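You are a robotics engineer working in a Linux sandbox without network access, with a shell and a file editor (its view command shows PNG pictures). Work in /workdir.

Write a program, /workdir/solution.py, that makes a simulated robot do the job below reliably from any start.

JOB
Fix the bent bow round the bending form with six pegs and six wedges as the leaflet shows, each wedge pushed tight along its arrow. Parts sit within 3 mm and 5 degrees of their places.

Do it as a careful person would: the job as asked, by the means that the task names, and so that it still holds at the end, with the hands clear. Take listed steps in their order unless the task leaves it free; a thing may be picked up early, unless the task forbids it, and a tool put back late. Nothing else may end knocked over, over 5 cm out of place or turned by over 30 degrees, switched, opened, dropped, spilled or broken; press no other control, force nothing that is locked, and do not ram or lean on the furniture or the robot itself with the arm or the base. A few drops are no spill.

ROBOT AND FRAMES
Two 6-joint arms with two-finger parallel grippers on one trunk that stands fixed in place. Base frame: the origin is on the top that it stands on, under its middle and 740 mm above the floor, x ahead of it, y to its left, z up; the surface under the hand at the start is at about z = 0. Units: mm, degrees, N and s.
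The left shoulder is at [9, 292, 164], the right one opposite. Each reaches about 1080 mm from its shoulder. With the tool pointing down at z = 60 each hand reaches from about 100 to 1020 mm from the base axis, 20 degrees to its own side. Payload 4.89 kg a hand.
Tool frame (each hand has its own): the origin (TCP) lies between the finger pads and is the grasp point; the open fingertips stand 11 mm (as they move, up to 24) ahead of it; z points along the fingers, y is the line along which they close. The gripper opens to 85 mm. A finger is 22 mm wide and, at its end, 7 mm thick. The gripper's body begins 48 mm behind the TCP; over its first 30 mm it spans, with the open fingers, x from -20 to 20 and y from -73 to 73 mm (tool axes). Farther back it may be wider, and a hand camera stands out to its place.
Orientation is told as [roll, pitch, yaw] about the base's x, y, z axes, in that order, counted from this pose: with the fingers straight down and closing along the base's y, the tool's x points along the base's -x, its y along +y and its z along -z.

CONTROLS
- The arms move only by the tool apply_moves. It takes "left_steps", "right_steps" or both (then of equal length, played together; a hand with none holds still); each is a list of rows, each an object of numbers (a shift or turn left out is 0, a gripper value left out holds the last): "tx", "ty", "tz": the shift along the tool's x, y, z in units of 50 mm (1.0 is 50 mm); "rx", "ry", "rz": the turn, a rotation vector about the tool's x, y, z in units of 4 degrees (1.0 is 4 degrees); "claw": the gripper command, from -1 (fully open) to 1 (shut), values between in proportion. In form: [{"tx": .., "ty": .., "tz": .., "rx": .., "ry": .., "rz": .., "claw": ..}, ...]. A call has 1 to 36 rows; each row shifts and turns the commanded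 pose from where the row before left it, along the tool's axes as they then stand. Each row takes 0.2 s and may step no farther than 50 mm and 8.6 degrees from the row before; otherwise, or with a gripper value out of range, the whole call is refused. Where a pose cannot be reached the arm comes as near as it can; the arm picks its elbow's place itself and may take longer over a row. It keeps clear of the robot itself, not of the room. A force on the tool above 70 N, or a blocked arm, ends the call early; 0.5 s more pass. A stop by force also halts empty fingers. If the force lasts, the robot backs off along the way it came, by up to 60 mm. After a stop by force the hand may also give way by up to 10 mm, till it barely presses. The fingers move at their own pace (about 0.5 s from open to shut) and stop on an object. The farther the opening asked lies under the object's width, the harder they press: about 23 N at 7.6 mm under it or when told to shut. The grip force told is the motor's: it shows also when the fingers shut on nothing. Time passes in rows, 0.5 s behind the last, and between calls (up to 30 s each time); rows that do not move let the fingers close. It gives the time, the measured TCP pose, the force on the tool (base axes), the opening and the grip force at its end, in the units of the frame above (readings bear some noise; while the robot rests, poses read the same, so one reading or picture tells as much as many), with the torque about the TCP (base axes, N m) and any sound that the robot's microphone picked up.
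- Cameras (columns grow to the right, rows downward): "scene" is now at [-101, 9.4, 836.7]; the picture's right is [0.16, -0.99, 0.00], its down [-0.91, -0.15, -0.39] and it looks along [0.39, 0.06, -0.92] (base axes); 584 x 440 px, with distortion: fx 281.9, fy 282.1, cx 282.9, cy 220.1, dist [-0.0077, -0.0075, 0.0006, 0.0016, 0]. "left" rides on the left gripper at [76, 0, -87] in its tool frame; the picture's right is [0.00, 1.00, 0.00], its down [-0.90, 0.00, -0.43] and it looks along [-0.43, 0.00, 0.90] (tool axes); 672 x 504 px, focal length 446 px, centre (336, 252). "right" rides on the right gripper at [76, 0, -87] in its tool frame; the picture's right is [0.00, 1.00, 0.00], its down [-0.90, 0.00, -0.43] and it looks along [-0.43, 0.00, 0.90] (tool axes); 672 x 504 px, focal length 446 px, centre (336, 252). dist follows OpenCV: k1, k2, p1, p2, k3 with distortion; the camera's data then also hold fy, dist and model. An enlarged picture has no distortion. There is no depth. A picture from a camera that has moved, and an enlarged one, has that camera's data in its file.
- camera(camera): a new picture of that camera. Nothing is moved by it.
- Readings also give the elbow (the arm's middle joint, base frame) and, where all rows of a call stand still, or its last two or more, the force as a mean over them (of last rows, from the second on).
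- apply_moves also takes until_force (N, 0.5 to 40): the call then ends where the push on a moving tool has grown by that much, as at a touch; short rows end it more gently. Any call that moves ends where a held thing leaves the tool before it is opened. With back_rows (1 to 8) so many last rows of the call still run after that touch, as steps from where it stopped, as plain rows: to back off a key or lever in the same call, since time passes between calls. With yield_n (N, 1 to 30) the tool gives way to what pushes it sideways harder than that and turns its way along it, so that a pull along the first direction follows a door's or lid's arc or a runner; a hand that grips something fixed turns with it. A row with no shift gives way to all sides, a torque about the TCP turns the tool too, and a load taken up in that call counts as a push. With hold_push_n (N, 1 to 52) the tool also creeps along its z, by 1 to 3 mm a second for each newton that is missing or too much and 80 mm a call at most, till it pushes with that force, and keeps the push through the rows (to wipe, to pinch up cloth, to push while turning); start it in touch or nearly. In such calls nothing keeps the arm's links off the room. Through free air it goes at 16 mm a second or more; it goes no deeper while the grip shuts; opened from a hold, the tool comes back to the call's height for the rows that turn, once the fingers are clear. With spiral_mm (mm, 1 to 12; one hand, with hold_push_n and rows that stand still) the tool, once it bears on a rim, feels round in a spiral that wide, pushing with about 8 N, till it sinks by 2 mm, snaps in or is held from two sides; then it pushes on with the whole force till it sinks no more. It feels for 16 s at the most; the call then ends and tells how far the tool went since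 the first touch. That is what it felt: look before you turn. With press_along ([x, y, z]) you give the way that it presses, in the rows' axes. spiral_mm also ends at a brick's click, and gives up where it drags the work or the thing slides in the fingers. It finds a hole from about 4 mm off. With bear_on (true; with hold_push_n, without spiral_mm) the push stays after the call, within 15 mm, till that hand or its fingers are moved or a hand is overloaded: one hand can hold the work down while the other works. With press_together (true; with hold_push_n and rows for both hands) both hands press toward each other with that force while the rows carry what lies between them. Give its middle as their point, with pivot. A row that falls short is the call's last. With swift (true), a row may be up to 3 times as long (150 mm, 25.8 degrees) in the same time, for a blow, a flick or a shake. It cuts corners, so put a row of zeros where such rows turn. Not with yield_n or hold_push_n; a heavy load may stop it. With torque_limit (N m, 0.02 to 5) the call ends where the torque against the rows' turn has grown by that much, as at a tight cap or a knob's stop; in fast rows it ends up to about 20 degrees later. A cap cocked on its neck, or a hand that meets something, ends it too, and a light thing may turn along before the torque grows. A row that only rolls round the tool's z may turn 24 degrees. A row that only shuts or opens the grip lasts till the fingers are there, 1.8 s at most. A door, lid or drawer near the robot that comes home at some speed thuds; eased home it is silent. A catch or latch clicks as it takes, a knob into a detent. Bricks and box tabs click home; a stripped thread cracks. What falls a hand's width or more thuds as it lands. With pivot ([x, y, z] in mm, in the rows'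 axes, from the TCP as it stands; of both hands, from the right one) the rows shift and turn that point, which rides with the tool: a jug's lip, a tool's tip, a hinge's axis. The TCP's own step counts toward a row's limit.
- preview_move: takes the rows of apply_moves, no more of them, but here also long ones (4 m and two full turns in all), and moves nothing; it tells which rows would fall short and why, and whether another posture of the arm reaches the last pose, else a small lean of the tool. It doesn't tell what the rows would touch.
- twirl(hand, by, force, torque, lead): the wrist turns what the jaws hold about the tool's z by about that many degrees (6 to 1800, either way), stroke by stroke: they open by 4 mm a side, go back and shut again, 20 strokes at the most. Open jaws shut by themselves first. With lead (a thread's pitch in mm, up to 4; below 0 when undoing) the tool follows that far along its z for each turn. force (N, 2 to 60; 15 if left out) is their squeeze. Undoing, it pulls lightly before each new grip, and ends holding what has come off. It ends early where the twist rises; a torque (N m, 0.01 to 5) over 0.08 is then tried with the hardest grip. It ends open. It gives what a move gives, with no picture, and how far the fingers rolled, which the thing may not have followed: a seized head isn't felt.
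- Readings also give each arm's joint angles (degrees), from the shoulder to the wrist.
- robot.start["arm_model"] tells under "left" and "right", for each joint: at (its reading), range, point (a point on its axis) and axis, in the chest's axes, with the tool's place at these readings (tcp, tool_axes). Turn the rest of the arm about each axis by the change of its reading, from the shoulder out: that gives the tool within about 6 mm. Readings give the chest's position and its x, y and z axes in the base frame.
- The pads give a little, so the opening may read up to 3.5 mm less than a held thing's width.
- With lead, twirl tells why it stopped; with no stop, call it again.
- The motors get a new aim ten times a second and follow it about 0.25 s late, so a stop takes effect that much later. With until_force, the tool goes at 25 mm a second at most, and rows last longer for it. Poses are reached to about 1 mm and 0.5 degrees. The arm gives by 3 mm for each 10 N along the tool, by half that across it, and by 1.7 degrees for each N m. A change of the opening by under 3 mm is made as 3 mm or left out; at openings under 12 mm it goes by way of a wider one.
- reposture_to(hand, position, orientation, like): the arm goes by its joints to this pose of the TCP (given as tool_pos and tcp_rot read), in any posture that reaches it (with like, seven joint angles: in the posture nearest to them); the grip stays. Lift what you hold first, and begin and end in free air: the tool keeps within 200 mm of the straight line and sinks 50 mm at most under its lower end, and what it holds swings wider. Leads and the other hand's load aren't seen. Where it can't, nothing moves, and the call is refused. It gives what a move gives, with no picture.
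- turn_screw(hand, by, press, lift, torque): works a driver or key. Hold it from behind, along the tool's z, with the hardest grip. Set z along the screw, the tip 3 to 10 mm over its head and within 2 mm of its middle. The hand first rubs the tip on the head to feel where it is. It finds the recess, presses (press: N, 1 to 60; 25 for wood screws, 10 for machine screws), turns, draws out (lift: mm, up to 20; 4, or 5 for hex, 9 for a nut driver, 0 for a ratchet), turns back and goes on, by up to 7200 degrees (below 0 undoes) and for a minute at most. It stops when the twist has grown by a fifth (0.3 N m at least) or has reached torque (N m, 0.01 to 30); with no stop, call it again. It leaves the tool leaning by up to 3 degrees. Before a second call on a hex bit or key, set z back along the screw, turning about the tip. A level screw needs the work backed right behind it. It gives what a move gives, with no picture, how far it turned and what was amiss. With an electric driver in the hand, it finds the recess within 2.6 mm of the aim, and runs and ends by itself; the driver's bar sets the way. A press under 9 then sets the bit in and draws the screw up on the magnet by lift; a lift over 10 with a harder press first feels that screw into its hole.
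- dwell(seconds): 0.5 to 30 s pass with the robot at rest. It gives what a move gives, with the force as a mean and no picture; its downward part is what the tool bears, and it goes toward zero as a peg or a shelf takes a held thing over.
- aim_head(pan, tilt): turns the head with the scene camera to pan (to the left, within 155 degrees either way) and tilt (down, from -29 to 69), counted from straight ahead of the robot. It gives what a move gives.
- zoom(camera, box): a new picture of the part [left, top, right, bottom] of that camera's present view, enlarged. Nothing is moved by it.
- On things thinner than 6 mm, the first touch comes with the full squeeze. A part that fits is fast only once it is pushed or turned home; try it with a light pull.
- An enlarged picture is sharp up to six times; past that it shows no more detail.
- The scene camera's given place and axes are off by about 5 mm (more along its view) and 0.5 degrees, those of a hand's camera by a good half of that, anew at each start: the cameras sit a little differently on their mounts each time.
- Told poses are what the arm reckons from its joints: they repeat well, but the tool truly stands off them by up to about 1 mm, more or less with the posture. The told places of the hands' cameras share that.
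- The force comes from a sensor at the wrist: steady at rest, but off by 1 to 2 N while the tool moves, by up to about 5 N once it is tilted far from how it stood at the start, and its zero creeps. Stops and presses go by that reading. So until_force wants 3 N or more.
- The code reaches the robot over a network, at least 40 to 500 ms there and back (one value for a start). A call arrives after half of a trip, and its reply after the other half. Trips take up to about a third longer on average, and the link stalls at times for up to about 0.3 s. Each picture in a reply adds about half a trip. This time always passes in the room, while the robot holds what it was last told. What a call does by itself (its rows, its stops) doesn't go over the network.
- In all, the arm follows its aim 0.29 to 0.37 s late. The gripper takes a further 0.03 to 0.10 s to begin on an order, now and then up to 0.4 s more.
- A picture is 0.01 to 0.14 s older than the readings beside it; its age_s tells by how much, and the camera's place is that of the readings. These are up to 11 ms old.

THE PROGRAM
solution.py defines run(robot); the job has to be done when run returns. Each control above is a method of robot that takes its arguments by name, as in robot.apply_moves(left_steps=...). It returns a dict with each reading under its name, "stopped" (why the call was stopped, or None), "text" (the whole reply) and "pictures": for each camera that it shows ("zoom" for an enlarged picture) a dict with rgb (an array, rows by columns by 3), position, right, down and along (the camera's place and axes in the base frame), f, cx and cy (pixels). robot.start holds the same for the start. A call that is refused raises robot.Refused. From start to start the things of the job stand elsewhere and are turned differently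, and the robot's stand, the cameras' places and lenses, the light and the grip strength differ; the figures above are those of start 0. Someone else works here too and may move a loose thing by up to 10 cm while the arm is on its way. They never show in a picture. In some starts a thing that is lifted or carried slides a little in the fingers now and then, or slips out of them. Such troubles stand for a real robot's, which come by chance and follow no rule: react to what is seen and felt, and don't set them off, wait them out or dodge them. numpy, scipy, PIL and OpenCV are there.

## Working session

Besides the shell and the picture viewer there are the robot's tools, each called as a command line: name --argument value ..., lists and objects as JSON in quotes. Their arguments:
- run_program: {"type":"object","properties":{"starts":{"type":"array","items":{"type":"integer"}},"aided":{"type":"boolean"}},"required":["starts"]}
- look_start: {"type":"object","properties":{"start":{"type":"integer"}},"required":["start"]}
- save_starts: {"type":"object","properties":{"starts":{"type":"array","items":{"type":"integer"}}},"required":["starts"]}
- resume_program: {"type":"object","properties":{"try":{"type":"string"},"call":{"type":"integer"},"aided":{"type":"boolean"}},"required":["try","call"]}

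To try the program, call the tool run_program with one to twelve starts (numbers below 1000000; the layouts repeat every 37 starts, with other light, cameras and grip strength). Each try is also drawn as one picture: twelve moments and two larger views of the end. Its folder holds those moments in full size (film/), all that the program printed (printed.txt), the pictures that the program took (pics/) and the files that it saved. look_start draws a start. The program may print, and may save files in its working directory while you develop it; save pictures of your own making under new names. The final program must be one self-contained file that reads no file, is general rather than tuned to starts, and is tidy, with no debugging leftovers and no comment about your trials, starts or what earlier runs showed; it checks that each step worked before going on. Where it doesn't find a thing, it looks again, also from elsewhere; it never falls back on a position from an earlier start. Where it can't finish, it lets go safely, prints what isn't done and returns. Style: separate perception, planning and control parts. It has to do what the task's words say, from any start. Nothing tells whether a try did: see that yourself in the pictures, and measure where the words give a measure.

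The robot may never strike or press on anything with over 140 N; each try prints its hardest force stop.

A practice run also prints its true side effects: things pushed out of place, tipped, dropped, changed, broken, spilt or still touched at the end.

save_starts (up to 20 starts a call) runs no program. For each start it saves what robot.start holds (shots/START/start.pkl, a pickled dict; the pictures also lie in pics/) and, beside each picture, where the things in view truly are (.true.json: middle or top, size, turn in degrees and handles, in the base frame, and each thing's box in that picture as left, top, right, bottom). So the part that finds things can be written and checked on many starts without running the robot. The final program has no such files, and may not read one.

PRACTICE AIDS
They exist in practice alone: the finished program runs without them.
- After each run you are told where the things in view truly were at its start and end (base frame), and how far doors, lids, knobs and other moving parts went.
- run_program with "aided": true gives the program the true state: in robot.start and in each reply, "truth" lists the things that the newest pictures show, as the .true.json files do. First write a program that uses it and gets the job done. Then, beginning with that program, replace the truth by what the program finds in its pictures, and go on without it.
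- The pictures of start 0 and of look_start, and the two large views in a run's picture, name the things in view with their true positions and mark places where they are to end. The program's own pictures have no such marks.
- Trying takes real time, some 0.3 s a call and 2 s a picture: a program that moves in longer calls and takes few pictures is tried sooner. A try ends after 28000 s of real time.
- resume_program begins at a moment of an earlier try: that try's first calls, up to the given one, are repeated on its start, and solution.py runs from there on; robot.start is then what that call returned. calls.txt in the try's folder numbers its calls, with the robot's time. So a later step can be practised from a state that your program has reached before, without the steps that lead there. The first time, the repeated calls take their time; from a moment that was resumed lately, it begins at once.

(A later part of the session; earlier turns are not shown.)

run_program --starts '[5,6,7,9,16,17,27,35]' --aided true

```text
start 5: the program ran to its end; ended at 1538 s after 751 calls; force stops 0; side effects: none; picture: runs/047_start5/film.png
truly, at the start (base frame, mm): bent oak bow middle [367.0, 299.0, 10.0], turned -79.0 degrees; walnut peg middle [421.0, -323.0, 40.0], turned -77.0 degrees; cherry wedge middle [262.0, -428.0, 11.0], turned -162.0 degrees; walnut peg middle [432.0, -372.0, 40.0], turned -77.0 degrees; cherry wedge middle [578.0, -318.0, 11.0], turned 131.0 degrees; walnut peg middle [442.0, -421.0, 40.0], turned -77.0 degrees; cherry wedge middle [149.0, -242.0, 11.0], turned 65.0 degrees; walnut peg middle [469.0, -312.0, 40.0], turned -77.0 degrees; walnut peg middle [480.0, -361.0, 40.0], turned -77.0 degrees; cherry wedge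 middle [565.0, -508.0, 11.0], turned -162.0 degrees; walnut peg middle [491.0, -410.0, 40.0], turned -77.0 degrees; cherry wedge middle [251.0, -259.0, 11.0], turned 155.0 degrees; leaflet middle [639.0, -52.0, 133.0], turned -89.0 degrees; peg block middle [456.0, -366.0, 13.0], turned -77.0 degrees
truly, at the end (base frame, mm): bent oak bow middle [361.0, -55.0, 40.0], turned -90.0 degrees; walnut peg middle [476.0, -6.0, 39.0], turned -94.0 degrees; cherry wedge middle [464.0, -98.0, 41.0], turned -118.0 degrees; walnut peg middle [394.0, 71.0, 39.0], turned -93.0 degrees; cherry wedge middle [296.0, 65.0, 41.0], turned -173.0 degrees; walnut peg middle [476.0, -103.0, 39.0], turned -86.0 degrees; cherry wedge middle [464.0, -13.0, 41.0], turned 118.0 degrees; walnut peg middle [294.0, 78.0, 39.0], turned -105.0 degrees; cherry wedge middle [295.0, -174.0, 41.0], turned 173.0 degrees; walnut peg middle [294.0, -188.0, 39.0], turned -73.0 degrees; cherry wedge middle [392.0, 58.0, 41.0], turned 168.0 degrees; walnut peg middle [394.0, -181.0, 39.0], turned -87.0 degrees; cherry wedge middle [391.0, -168.0, 41.0], turned -168.0 degrees
drive the right shoulder wedge: the left hand fell short
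drive the right shoulder wedge: no wedge can be reached

start 6: the program ran to its end; ended at 1240 s after 637 calls; force stops 0; side effects: none; picture: runs/047_start6/film.png
truly, at the start (base frame, mm): bent oak bow middle [329.0, 440.0, 10.0], turned 160.0 degrees; walnut peg middle [371.0, -219.0, 40.0], turned -88.0 degrees; cherry wedge middle [465.0, -393.0, 11.0], turned 169.0 degrees; walnut peg middle [372.0, -269.0, 40.0], turned -88.0 degrees; cherry wedge middle [124.0, -108.0, 11.0], turned 140.0 degrees; walnut peg middle [374.0, -319.0, 40.0], turned -88.0 degrees; cherry wedge middle [316.0, -411.0, 11.0], turned 104.0 degrees; walnut peg middle [421.0, -218.0, 40.0], turned -88.0 degrees; cherry wedge middle [240.0, -187.0, 11.0], turned -24.0 degrees; walnut peg middle [422.0, -268.0, 40.0], turned -88.0 degrees; cherry wedge middle [288.0, -270.0, 11.0], turned -23.0 degrees; walnut peg middle [424.0, -317.0, 40.0], turned -88.0 degrees; cherry wedge middle [552.0, -335.0, 11.0], turned -97.0 degrees; leaflet middle [639.0, 96.0, 133.0], turned -88.0 degrees; peg block middle [397.0, -268.0, 13.0], turned -88.0 degrees
truly, at the end (base frame, mm): bent oak bow middle [361.0, 45.0, 40.0], turned -90.0 degrees; walnut peg middle [394.0, 171.0, 39.0], turned -91.0 degrees; cherry wedge middle [391.0, -68.0, 41.0], turned -168.0 degrees; walnut peg middle [476.0, 94.0, 39.0], turned -93.0 degrees; cherry wedge middle [296.0, 165.0, 41.0], turned -173.0 degrees; walnut peg middle [294.0, 178.0, 39.0], turned -103.0 degrees; cherry wedge middle [295.0, -74.0, 41.0], turned 173.0 degrees; walnut peg middle [394.0, -81.0, 39.0], turned -89.0 degrees; cherry wedge middle [392.0, 158.0, 41.0], turned 170.0 degrees; walnut peg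 middle [476.0, -3.0, 39.0], turned -87.0 degrees; cherry wedge middle [464.0, 88.0, 41.0], turned 118.0 degrees; walnut peg middle [294.0, -88.0, 39.0], turned -73.0 degrees; cherry wedge middle [464.0, 2.0, 41.0], turned -118.0 degrees
lay the bow: the bow does not go round the form

start 7: the program ran to its end; ended at 3244 s after 1318 calls; force stops 0; side effects: none; picture: runs/047_start7/film.png
truly, at the start (base frame, mm): bent oak bow middle [314.0, 415.0, 10.0], turned -120.0 degrees; walnut peg middle [374.0, -215.0, 40.0], turned -72.0 degrees; cherry wedge middle [162.0, -195.0, 11.0], turned 102.0 degrees; walnut peg middle [389.0, -263.0, 40.0], turned -72.0 degrees; cherry wedge middle [315.0, -405.0, 11.0], turned -77.0 degrees; walnut peg middle [404.0, -311.0, 40.0], turned -72.0 degrees; cherry wedge middle [457.0, -406.0, 11.0], turned 30.0 degrees; walnut peg middle [421.0, -200.0, 40.0], turned -72.0 degrees; cherry wedge middle [144.0, -26.0, 11.0], turned -128.0 degrees; walnut peg middle [437.0, -248.0, 40.0], turned -72.0 degrees; cherry wedge middle [299.0, -219.0, 11.0], turned -2.0 degrees; walnut peg middle [452.0, -296.0, 40.0], turned -72.0 degrees; cherry wedge middle [583.0, -240.0, 11.0], turned -19.0 degrees; leaflet middle [643.0, 43.0, 133.0], turned -87.0 degrees; peg block middle [413.0, -256.0, 13.0], turned -72.0 degrees
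truly, at the end (base frame, mm): bent oak bow middle [361.0, 45.0, 40.0], turned -90.0 degrees; walnut peg middle [361.0, -156.0, 8.0], turned 127.0 degrees; cherry wedge middle [162.0, -195.0, 11.0], turned 102.0 degrees; walnut peg middle [294.0, 178.0, 39.0], turned -60.0 degrees; cherry wedge middle [315.0, -405.0, 11.0], turned -77.0 degrees; walnut peg middle [394.0, 171.0, 39.0], turned -59.0 degrees; cherry wedge middle [457.0, -406.0, 11.0], turned 30.0 degrees; walnut peg middle [476.0, 94.0, 39.0], turned -60.0 degrees; cherry wedge middle [144.0, -26.0, 11.0], turned -128.0 degrees; walnut peg middle [294.0, -88.0, 39.0], turned -42.0 degrees; cherry wedge middle [299.0, -219.0, 11.0], turned -2.0 degrees; walnut peg middle [476.0, -4.0, 39.0], turned -59.0 degrees; cherry wedge middle [583.0, -240.0, 11.0], turned -19.0 degrees
set the right shoulder peg: no peg can be reached
set the right shoulder peg: no peg can be reached
set the right shoulder peg: no peg can be reached
set the right shoulder peg: no peg can be reached
set the right shoulder peg: no peg can be reached
set the right shoulder peg: no peg can be reached
set the right shoulder peg: no peg can be reached
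set the right shoulder peg: no peg can be reached
FAILED set the right shoulder peg

start 9: the program ran to its end; ended at 1160 s after 642 calls; force stops 0; side effects: none; picture: runs/047_start9/film.png
truly, at the start (base frame, mm): bent oak bow middle [432.0, 464.0, 10.0], turned -133.0 degrees; walnut peg middle [376.0, -174.0, 40.0], turned -83.0 degrees; cherry wedge middle [181.0, -223.0, 11.0], turned -13.0 degrees; walnut peg middle [383.0, -223.0, 40.0], turned -83.0 degrees; cherry wedge middle [248.0, -123.0, 11.0], turned 25.0 degrees; walnut peg middle [389.0, -273.0, 40.0], turned -83.0 degrees; cherry wedge middle [273.0, -260.0, 11.0], turned 133.0 degrees; walnut peg middle [426.0, -167.0, 40.0], turned -83.0 degrees; cherry wedge middle [535.0, -271.0, 11.0], turned -63.0 degrees; walnut peg middle [432.0, -217.0, 40.0], turned -83.0 degrees; cherry wedge middle [78.0, -57.0, 11.0], turned -72.0 degrees; walnut peg middle [439.0, -266.0, 40.0], turned -83.0 degrees; cherry wedge middle [247.0, -347.0, 11.0], turned -40.0 degrees; leaflet middle [587.0, 30.0, 133.0], turned -88.0 degrees; peg block middle [408.0, -220.0, 13.0], turned -83.0 degrees
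truly, at the end (base frame, mm): bent oak bow middle [311.0, 95.0, 40.0], turned -90.0 degrees; walnut peg middle [244.0, 228.0, 39.0], turned -103.0 degrees; cherry wedge middle [341.0, -18.0, 41.0], turned -167.0 degrees; walnut peg middle [426.0, 144.0, 39.0], turned -92.0 degrees; cherry wedge middle [246.0, 215.0, 41.0], turned -173.0 degrees; walnut peg middle [344.0, -31.0, 39.0], turned -99.0 degrees; cherry wedge middle [414.0, 137.0, 41.0], turned 118.0 degrees; walnut peg middle [244.0, -38.0, 39.0], turned -81.0 degrees; cherry wedge middle [341.0, 208.0, 41.0], turned 169.0 degrees; walnut peg middle [344.0, 221.0, 39.0], turned -91.0 degrees; cherry wedge middle [245.0, -25.0, 41.0], turned 173.0 degrees; walnut peg middle [426.0, 46.0, 39.0], turned -87.0 degrees; cherry wedge middle [414.0, 53.0, 41.0], turned -117.0 degrees

start 16: the program ran to its end; ended at 1890 s after 784 calls; force stops 0; side effects: bf wedge on the floor; picture: runs/047_start16/film.png
truly, at the start (base frame, mm): bent oak bow middle [260.0, 467.0, 10.0], turned -178.0 degrees; walnut peg middle [383.0, -156.0, 40.0], turned -101.0 degrees; cherry wedge middle [214.0, -113.0, 11.0], turned -10.0 degrees; walnut peg middle [374.0, -205.0, 40.0], turned -101.0 degrees; walnut peg middle [364.0, -254.0, 40.0], turned -101.0 degrees; cherry wedge middle [286.0, -171.0, 11.0], turned -3.0 degrees; walnut peg middle [432.0, -166.0, 40.0], turned -101.0 degrees; cherry wedge middle [495.0, -246.0, 11.0], turned -111.0 degrees; walnut peg middle [423.0, -215.0, 40.0], turned -101.0 degrees; cherry wedge middle [516.0, -366.0, 11.0], turned -139.0 degrees; walnut peg middle [413.0, -264.0, 40.0], turned -101.0 degrees; cherry wedge middle [150.0, -163.0, 11.0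], turned 180.0 degrees; leaflet middle [626.0, 101.0, 133.0], turned -90.0 degrees; peg block middle [398.0, -210.0, 13.0], turned -101.0 degrees
truly, at the end (base frame, mm): bent oak bow middle [361.0, 95.0, 40.0], turned -90.0 degrees; walnut peg middle [476.0, 46.0, 39.0], turned -88.0 degrees; cherry wedge middle [202.0, 26.0, 11.0], turned -95.0 degrees; walnut peg middle [394.0, 221.0, 39.0], turned -89.0 degrees; cherry wedge middle [391.0, 208.0, 41.0], turned 169.0 degrees; walnut peg middle [476.0, 144.0, 39.0], turned -87.0 degrees; cherry wedge middle [462.0, 142.0, 58.0], turned 116.0 degrees; walnut peg middle [394.0, -31.0, 39.0], turned -90.0 degrees; cherry wedge middle [295.0, 215.0, 41.0], turned -173.0 degrees; walnut peg middle [294.0, -38.0, 39.0], turned -119.0 degrees; cherry wedge middle [-107.0, -450.0, -729.0], turned 60.0 degrees; walnut peg middle [294.0, 228.0, 39.0], turned -105.0 degrees; cherry wedge middle [477.0, 86.0, 41.0], turned -101.0 degrees
drive the left crown wedge: the wedge slipped from the hand
drive the left crown wedge: the wedge slipped from the hand
drive the left crown wedge: the wedge is not at its peg
drive the left crown wedge: the wedge is not at its peg
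drive the left crown wedge: the wedge is not at its peg
drive the left crown wedge: the right hand stopped in row 10 (right hand): the held thing left the tool; the commanded pose is now the measured one
drive the left crown wedge: the wedge is not at its peg
FAILED drive the left crown wedge
check the left wedges: the wedge is not at its peg
check the left wedges: the wedge is not at its peg
check the left wedges: the wedge is not at its peg
check the left wedges: the wedge is not at its peg
check the left wedges: the wedge is not at its peg
check the left wedges: the wedge is not at its peg
check the left wedges: the wedge is not at its peg
FAILED check the left wedges

start 17: the program ran to its end; ended at 1402 s after 655 calls; force stops 0; side effects: none; picture: runs/047_start17/film.png
truly, at the start (base frame, mm): bent oak bow middle [276.0, 312.0, 10.0], turned -51.0 degrees; walnut peg middle [487.0, -318.0, 40.0], turned -104.0 degrees; cherry wedge middle [338.0, -566.0, 11.0], turned 39.0 degrees; walnut peg middle [475.0, -366.0, 40.0], turned -104.0 degrees; walnut peg middle [463.0, -415.0, 40.0], turned -104.0 degrees; cherry wedge middle [177.0, -174.0, 11.0], turned 109.0 degrees; walnut peg middle [535.0, -330.0, 40.0], turned -104.0 degrees; cherry wedge middle [414.0, -512.0, 11.0], turned -129.0 degrees; walnut peg middle [523.0, -378.0, 40.0], turned -104.0 degrees; cherry wedge middle [286.0, -284.0, 11.0], turned 141.0 degrees; walnut peg middle [511.0, -427.0, 40.0], turned -104.0 degrees; cherry wedge middle [342.0, -344.0, 11.0], turned 164.0 degrees; leaflet middle [641.0, -64.0, 133.0], turned -91.0 degrees; peg block middle [499.0, -372.0, 13.0], turned -104.0 degrees
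truly, at the end (base frame, mm): bent oak bow middle [361.0, -55.0, 40.0], turned -90.0 degrees; walnut peg middle [394.0, 71.0, 39.0], turned -92.0 degrees; cherry wedge middle [391.0, 58.0, 41.0], turned 169.0 degrees; walnut peg middle [476.0, -6.0, 39.0], turned -93.0 degrees; cherry wedge middle [295.0, -174.0, 41.0], turned 173.0 degrees; walnut peg middle [294.0, 78.0, 39.0], turned -96.0 degrees; cherry wedge middle [464.0, -97.0, 41.0], turned -118.0 degrees; walnut peg middle [394.0, -181.0, 39.0], turned -85.0 degrees; cherry wedge middle [391.0, -168.0, 41.0], turned -168.0 degrees; walnut peg middle [476.0, -103.0, 39.0], turned -87.0 degrees; cherry wedge middle [464.0, -12.0, 41.0], turned 118.0 degrees; walnut peg middle [294.0, -188.0, 39.0], turned -74.0 degrees; cherry wedge middle [296.0, 65.0, 41.0], turned -173.0 degrees
drive the right leg wedge: the wedge slipped from the hand

start 27: the program ran to its end; ended at 1519 s after 714 calls; force stops 0; side effects: none; picture: runs/047_start27/film.png
truly, at the start (base frame, mm): bent oak bow middle [261.0, 425.0, 10.0], turned -161.0 degrees; walnut peg middle [315.0, -170.0, 40.0], turned -73.0 degrees; cherry wedge middle [279.0, -355.0, 11.0], turned -36.0 degrees; walnut peg middle [329.0, -218.0, 40.0], turned -73.0 degrees; cherry wedge middle [188.0, -148.0, 11.0], turned 92.0 degrees; walnut peg middle [344.0, -266.0, 40.0], turned -73.0 degrees; cherry wedge middle [497.0, -364.0, 11.0], turned 39.0 degrees; walnut peg middle [363.0, -155.0, 40.0], turned -73.0 degrees; cherry wedge middle [280.0, -96.0, 11.0], turned -178.0 degrees; walnut peg middle [377.0, -203.0, 40.0], turned -73.0 degrees; cherry wedge middle [61.0, -190.0, 11.0], turned 163.0 degrees; walnut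 peg middle [391.0, -251.0, 40.0], turned -73.0 degrees; cherry wedge middle [552.0, -206.0, 11.0], turned -138.0 degrees; leaflet middle [588.0, 68.0, 133.0], turned -90.0 degrees; peg block middle [353.0, -211.0, 13.0], turned -73.0 degrees
truly, at the end (base frame, mm): bent oak bow middle [311.0, 95.0, 40.0], turned -90.0 degrees; walnut peg middle [244.0, 228.0, 39.0], turned -73.0 degrees; cherry wedge middle [414.0, 53.0, 41.0], turned -118.0 degrees; walnut peg middle [426.0, 144.0, 39.0], turned -63.0 degrees; cherry wedge middle [414.0, 138.0, 41.0], turned 118.0 degrees; walnut peg middle [344.0, 221.0, 39.0], turned -62.0 degrees; cherry wedge middle [246.0, 215.0, 41.0], turned -173.0 degrees; walnut peg middle [244.0, -38.0, 39.0], turned -51.0 degrees; cherry wedge middle [245.0, -24.0, 41.0], turned 173.0 degrees; walnut peg middle [426.0, 47.0, 39.0], turned -58.0 degrees; cherry wedge middle [341.0, 208.0, 41.0], turned 169.0 degrees; walnut peg middle [344.0, -31.0, 39.0], turned -76.0 degrees; cherry wedge middle [341.0, -18.0, 41.0], turned -168.0 degrees
lay the bow: the bow slipped from the hand

start 35: the program ran to its end; ended at 1448 s after 721 calls; force stops 0; side effects: none; picture: runs/047_start35/film.png
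truly, at the start (base frame, mm): bent oak bow middle [468.0, 453.0, 10.0], turned 42.0 degrees; walnut peg middle [459.0, -230.0, 40.0], turned -76.0 degrees; cherry wedge middle [274.0, -409.0, 11.0], turned -170.0 degrees; walnut peg middle [471.0, -278.0, 40.0], turned -76.0 degrees; cherry wedge middle [309.0, -262.0, 11.0], turned 34.0 degrees; walnut peg middle [483.0, -327.0, 40.0], turned -76.0 degrees; cherry wedge middle [386.0, -160.0, 11.0], turned 32.0 degrees; walnut peg middle [508.0, -218.0, 40.0], turned -76.0 degrees; cherry wedge middle [165.0, -6.0, 11.0], turned -51.0 degrees; walnut peg middle [520.0, -267.0, 40.0], turned -76.0 degrees; cherry wedge middle [99.0, -210.0, 11.0], turned -116.0 degrees; walnut peg middle [531.0, -315.0, 40.0], turned -76.0 degrees; cherry wedge middle [252.0, -161.0, 11.0], turned 178.0 degrees; leaflet middle [632.0, 56.0, 133.0], turned -91.0 degrees; peg block middle [495.0, -273.0, 13.0], turned -76.0 degrees
truly, at the end (base frame, mm): bent oak bow middle [361.0, 45.0, 40.0], turned -90.0 degrees; walnut peg middle [476.0, 94.0, 39.0], turned -92.0 degrees; cherry wedge middle [391.0, 158.0, 41.0], turned 168.0 degrees; walnut peg middle [394.0, 171.0, 39.0], turned -93.0 degrees; cherry wedge middle [391.0, -68.0, 41.0], turned -167.0 degrees; walnut peg middle [476.0, -3.0, 39.0], turned -89.0 degrees; cherry wedge middle [295.0, -74.0, 41.0], turned 173.0 degrees; walnut peg middle [294.0, 178.0, 39.0], turned -95.0 degrees; cherry wedge middle [464.0, 88.0, 41.0], turned 119.0 degrees; walnut peg middle [294.0, -88.0, 39.0], turned -74.0 degrees; cherry wedge middle [296.0, 165.0, 41.0], turned -173.0 degrees; walnut peg middle [394.0, -81.0, 39.0], turned -87.0 degrees; cherry wedge middle [464.0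, 3.0, 41.0], turned -118.0 degrees
drive the left shoulder wedge: the left hand fell short
drive the left shoulder wedge: the left hand fell short
```

```bash
cd /workdir; n=$(grep -n 'done: set the right shoulder' runs/047_start16/log.txt | cut -d: -f1); tail -n +$n runs/047_start16/log.txt | grep -E '#####|MOVE|DROP|find wedge|  wedge |load wedge|TRUTH|STOP.*left the' | sed -E 's/tilt 0.0 //g; s/WEDGE_//g; s/drive the left crown wedge://' | cut -c1-230 | head -70
```

```text
##### done: set the right shoulder peg | call 279
  MOVE UPRIGHT (152.3,-164.4,-0.0) yaw -179.9 take (177.2,-163.7,33.0) yaw -6.5 tilt 15.0 target (482.0,119.9,41.0) yaw 136.5 parked False w 18
DROP wedge (482.9,119.2,103.2) yaw 136.4 tilt 0.1
#####  the wedge was let fall | call 289
  find wedge [('UPRIGHT', '(479.5,78.8,30.0) yaw -123.2 tilt 0.0', [([479.0, 79.0, 41.0], -123.0, 0)])]
  TRUTH [([214.0, -113.0, 11.0], -10.0, 0), ([286.0, -171.0, 11.0], -3.0, 0), ([495.0, -246.0, 11.0], -111.0, 0), ([516.0, -366.0, 11.0], -139.0, 0)]
  find wedge [('UPRIGHT', '(214.0,-113.4,0.0) yaw -9.8 tilt 0.0', [([214.0, -113.0, 11.0], -10.0, 0)]), ('UPRIGHT', '(479.8,79.4,30.0) yaw -123.2 tilt 0.0', [([479.0, 79.0, 41.0], -123.0, 0)])]
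  TRUTH [([214.0, -113.0, 11.0], -10.0, 0), ([286.0, -171.0, 11.0], -3.0, 0), ([495.0, -246.0, 11.0], -111.0, 0), ([516.0, -366.0, 11.0], -139.0, 0)]
  MOVE UPRIGHT (479.8,79.4,30.0) yaw -123.2 take (496.8,105.8,66.3) yaw 63.5 tilt 20.0 target (351.5,95.0,65.0) yaw -119.6 parked True w 18
 313 t735.2 r _play1<_trace<follow rows 9 [501.1, 112.8, 120.0] [0.3, 20.1, 63.6] F [1.3, -0.9, -0.4] T [0.1, 0.17, -0.14] w 0.0 STOP stopped in row 6 (right hand): the held thing left the tool; the commanded pose is now the measu
#####  the wedge slipped from the hand | call 313 real 555
  find wedge [('UPRIGHT', '(479.3,81.7,30.0) yaw -123.3 tilt 0.0', [([479.0, 82.0, 41.0], -123.0, 0)])]
  TRUTH [([214.0, -113.0, 11.0], -10.0, 0), ([286.0, -171.0, 11.0], -3.0, 0), ([495.0, -246.0, 11.0], -111.0, 0), ([516.0, -366.0, 11.0], -139.0, 0)]
  find wedge [('UPRIGHT', '(214.1,-113.1,0.0) yaw -9.9 tilt 0.0', [([214.0, -113.0, 11.0], -10.0, 0)]), ('UPRIGHT', '(479.4,82.6,30.0) yaw -123.1 tilt 0.0', [([479.0, 82.0, 41.0], -123.0, 0)])]
  TRUTH [([214.0, -113.0, 11.0], -10.0, 0), ([286.0, -171.0, 11.0], -3.0, 0), ([495.0, -246.0, 11.0], -111.0, 0), ([516.0, -366.0, 11.0], -139.0, 0)]
  MOVE UPRIGHT (287.6,-171.8,-0.0) yaw -3.8 take (262.8,-170.8,33.0) yaw 169.5 tilt 15.0 target (482.0,119.9,41.0) yaw 136.5 parked False w 18
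 338 t794.6 r _play1<_trace<follow rows 9 [273.3, -172.6, 116.1] [-0.2, -14.9, 170.5] F [0.3, -0.8, 0.8] T [0.08, 0.03, -0.05] w 0.0 STOP stopped in row 9 (right hand): the held thing left the tool; the commanded pose is now the m
#####  the wedge slipped from the hand | call 338 real 608
  find wedge [('UPRIGHT', '(517.1,-365.8,-0.0) yaw -139.1 tilt 0.0', [([516.0, -366.0, 11.0], -139.0, 0)]), ('UPRIGHT', '(496.0,-245.9,0.0) yaw -110.7 tilt 0.0', [([495.0, -246.0, 11.0], -111.0, 0)]), ('UPRIGHT', '(131.0,-277.5,-0
  TRUTH [([214.0, -113.0, 11.0], -10.0, 0), ([300.0, -172.0, 11.0], 0.0, 0), ([495.0, -246.0, 11.0], -111.0, 0), ([516.0, -366.0, 11.0], -139.0, 0)]
  find wedge [('UPRIGHT', '(214.2,-113.2,0.0) yaw -9.4 tilt 0.0', [([214.0, -113.0, 11.0], -10.0, 0)]), ('UPRIGHT', '(479.4,82.5,30.0) yaw -123.0 tilt 0.0', [([479.0, 82.0, 41.0], -123.0, 0)])]
  TRUTH [([214.0, -113.0, 11.0], -10.0, 0), ([300.0, -172.0, 11.0], 0.0, 0), ([495.0, -246.0, 11.0], -111.0, 0), ([516.0, -366.0, 11.0], -139.0, 0)]
  MOVE UPRIGHT (299.7,-172.2,0.0) yaw 0.4 take (274.9,-172.9,33.0) yaw 173.7 tilt 15.0 target (482.0,119.9,41.0) yaw 136.5 parked False w 18
  load wedge moved [-0.24  0.2  -0.06] [0.02 0.   0.52] 0.89 (483.1,119.5,100.7) yaw 135.6 tilt 0.1 [([483.0, 119.0, 101.0], 136.0, 1)]
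  wedge [-2.59  2.51 22.95] 0.65 [([479.0, 124.0, 56.0], 141.0, 34)]
  wedge [17.37  3.93 -6.63] 0.38 [([463.0, 140.0, 54.0], 110.0, 28)]
#####  the wedge is not at its peg | call 378 real 679
  find wedge [('UPRIGHT', '(465.7,135.9,43.5) yaw 111.1 tilt 27.8', [([463.0, 140.0, 53.0], 111.0, 27)])]
  TRUTH [([214.0, -113.0, 11.0], -10.0, 0), ([463.0, 140.0, 53.0], 111.0, 27), ([495.0, -246.0, 11.0], -111.0, 0), ([516.0, -366.0, 11.0], -139.0, 0), ([474.0, 88.0, 42.0], -94.0, 13)]
  find wedge [('UPRIGHT', '(213.9,-113.2,0.0) yaw -9.6 tilt 0.0', [([214.0, -113.0, 11.0], -10.0, 0)]), ('UPRIGHT', '(476.2,99.0,41.4) yaw -88.1 tilt 27.4', [([463.0, 140.0, 53.0], 111.0, 27), ([474.0, 88.0, 42.0], -94.0, 13)])]
  TRUTH [([214.0, -113.0, 11.0], -10.0, 0), ([463.0, 140.0, 53.0], 111.0, 27), ([495.0, -246.0, 11.0], -111.0, 0), ([516.0, -366.0, 11.0], -139.0, 0), ([474.0, 88.0, 42.0], -94.0, 13)]
  MOVE UPRIGHT (213.9,-113.2,0.0) yaw -9.6 take (189.3,-109.6,33.0) yaw 163.8 tilt 15.0 target (482.0,119.9,41.0) yaw 136.5 parked False w 18
  load wedge moved [-2.4   0.15 -1.19] [0.81 0.76 1.33] 0.89 (484.7,119.1,102.6) yaw 135.0 tilt 0.8 [([485.0, 118.0, 99.0], 136.0, 5)]
  wedge [ 0.72  5.25 22.34] 0.22 []
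#####  the wedge is not at its peg | call 413 real 762
  find wedge []
  TRUTH [([437.0, 130.0, 189.0], -11.0, 106), ([462.0, 143.0, 53.0], 114.0, 25), ([495.0, -246.0, 11.0], -111.0, 0), ([516.0, -366.0, 11.0], -139.0, 0)]
  find wedge []
  TRUTH [([302.0, 95.0, 189.0], -3.0, 106), ([462.0, 143.0, 53.0], 114.0, 25), ([495.0, -246.0, 11.0], -111.0, 0), ([516.0, -366.0, 11.0], -139.0, 0)]
  MOVE UPRIGHT (496.0,-245.9,0.0) yaw -110.7 take (504.3,-222.4,33.0) yaw 62.6 tilt 15.0 target (482.0,119.9,41.0) yaw 136.5 parked False w 18
  load wedge moved [-0.11  0.39 -0.05] [-0.02  0.01  0.44] 0.85 (483.9,120.4,99.4) yaw 136.1 tilt 0.2 [([484.0, 121.0, 100.0], 136.0, 0)]
  wedge [-5.81  7.57 20.11] 0.27 []
#####  the wedge is not at its peg | call 448 real 855
  find wedge []
  TRUTH [([136.0, 65.0, 5.0], 15.0, 90), ([461.0, 143.0, 53.0], 116.0, 25), ([438.0, 125.0, 188.0], -9.0, 105), ([516.0, -366.0, 11.0], -139.0, 0)]
 460 t1100.8 r _play1<_trace<follow rows 10 [328.4, 54.0, 235.7] [-0.2, 0.1, 60.2] F [1.3, -0.5, 0.7] T [0.07, 0.19, -0.02] w 0.0 STOP stopped in row 10 (right hand): the held thing left the tool; the commanded pose is now the mea
#####  the right hand stopped in row 10 (right hand): the held thing left the tool; the commanded pose is now the measured one | call 460 real 884
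  MOVE UPRIGHT (517.1,-365.8,-0.0) yaw -139.1 take (535.5,-349.1,33.0) yaw 34.2 tilt 15.0 target (482.0,119.9,41.0) yaw 136.5 parked False w 18
  load wedge moved [-0.2   0.03 -0.1 ] [-0.03  0.01 -0.41] 0.85 (484.2,118.1,99.5) yaw 136.6 tilt 0.3 [([484.0, 119.0, 100.0], 136.0, 1)]
  wedge [-9.84  9.07 19.68] 0.26 []
#####  the wedge is not at its peg | call 476 real 903
##### FAILED drive the left crown wedge | call 476 real 903
  MOVE UPRIGHT (131.0,-277.5,-0.0) yaw 124.5 take (120.9,-267.2,35.5) yaw 131.2 tilt 40.0 target (351.5,95.0,65.0) yaw 120.4 parked True w 13
DROP wedge (117.4,-260.8,66.0) yaw 124.5 tilt 0.2
##### drive the left leg wedge: the wedge was let fall | call 492
  find wedge [('UPRIGHT', '(137.3,-268.4,0.0) yaw 122.2 tilt 0.0', [([137.0, -268.0, 11.0], 122.0, 0)])]
  TRUTH [([136.0, 65.0, 5.0], 15.0, 90), ([137.0, -268.0, 11.0], 122.0, 0), ([461.0, 144.0, 53.0], 117.0, 24), ([287.0, 23.0, 59.0], -166.0, 90), ([-107.0, -450.0, -729.0], 60.0, 0)]
  find wedge [('ON_SIDE', '(135.2,64.5,-0.0) yaw 15.4 tilt 0.0', [([136.0, 65.0, 5.0], 15.0, 90)]), ('ON_SIDE', '(287.7,22.5,54.0) yaw -166.3 tilt 0.0', [([287.0, 23.0, 59.0], -166.0, 90)])]
  TRUTH [([136.0, 65.0, 5.0], 15.0, 90), ([461.0, 144.0, 53.0], 117.0, 24), ([287.0, 23.0, 59.0], -166.0, 90), ([-107.0, -450.0, -729.0], 60.0, 0)]
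  MOVE ON_SIDE (287.7,22.5,54.0) yaw -166.3 take (283.5,21.4,81.5) yaw 13.7 tilt 40.0 target (351.5,95.0,84.0) yaw 90.4 tilt 90.0 parked True w 22
  load wedge moved [-0.13 -0.29 -0.1 ] [ 0.   -0.04 -0.72] 0.77 (397.0,95.1,144.8) yaw -96.0 tilt 89.2 [([397.0, 95.0, 146.0], -174.0, 90)]
  MOVE ON_END (351.5,95.0,54.0) yaw -89.6 take (351.7,78.7,90.7) yaw -89.6 tilt 45.0 target (351.5,95.0,65.0) yaw 90.4 parked True w 15
  load wedge moved [ 0.16 -0.18  0.03] [ 0.01 -0.02 -1.81] 0.93 (350.3,133.9,133.6) yaw 91.9 tilt 1.5 [([351.0, 134.0, 133.0], 91.0, 1)]
  MOVE UPRIGHT (351.5,95.0,54.0) yaw 90.4 take (351.9,66.0,85.0) yaw -96.2 target (317.7,226.6,41.0) yaw -151.9 parked False w 18
  load wedge moved [ 0.24 -0.44  0.05] [-0.02  0.   -0.46] 0.72 (317.5,225.7,100.6) yaw -151.3 tilt 0.3 [([317.0, 226.0, 101.0], -152.0, 1)]
  wedge [-2.32  3.17 19.87] 0.89 [([322.0, 227.0, 41.0], -154.0, 0)]
  wedge [23.38  0.11  1.76] 0.77 [([299.0, 216.0, 41.0], -171.0, 0)]
  wedge [26.39 -0.09  0.66] 0.77 [([297.0, 215.0, 41.0], -173.0, 0)]
  wedge [27.12  0.05 -0.26] 0.74 [([296.0, 215.0, 41.0], -173.0, 0)]
  wedge [28.04 -0.01 -0.16] 0.76 [([295.0, 215.0, 41.0], -173.0, 0)]
```

```bash
cd /workdir && ls && wc -l src/*.py
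```

```text
__pycache__
build.sh
dev
log.txt
old
pics
runs
shots
solution.py
src
start0
    42 src/00_head.py
   416 src/10_geometry.py
   212 src/20_perception.py
   117 src/22_board.py
   243 src/24_bench.py
    60 src/26_close.py
   397 src/30_planning.py
   157 src/40_control.py
   596 src/50_job.py
  2240 total
```

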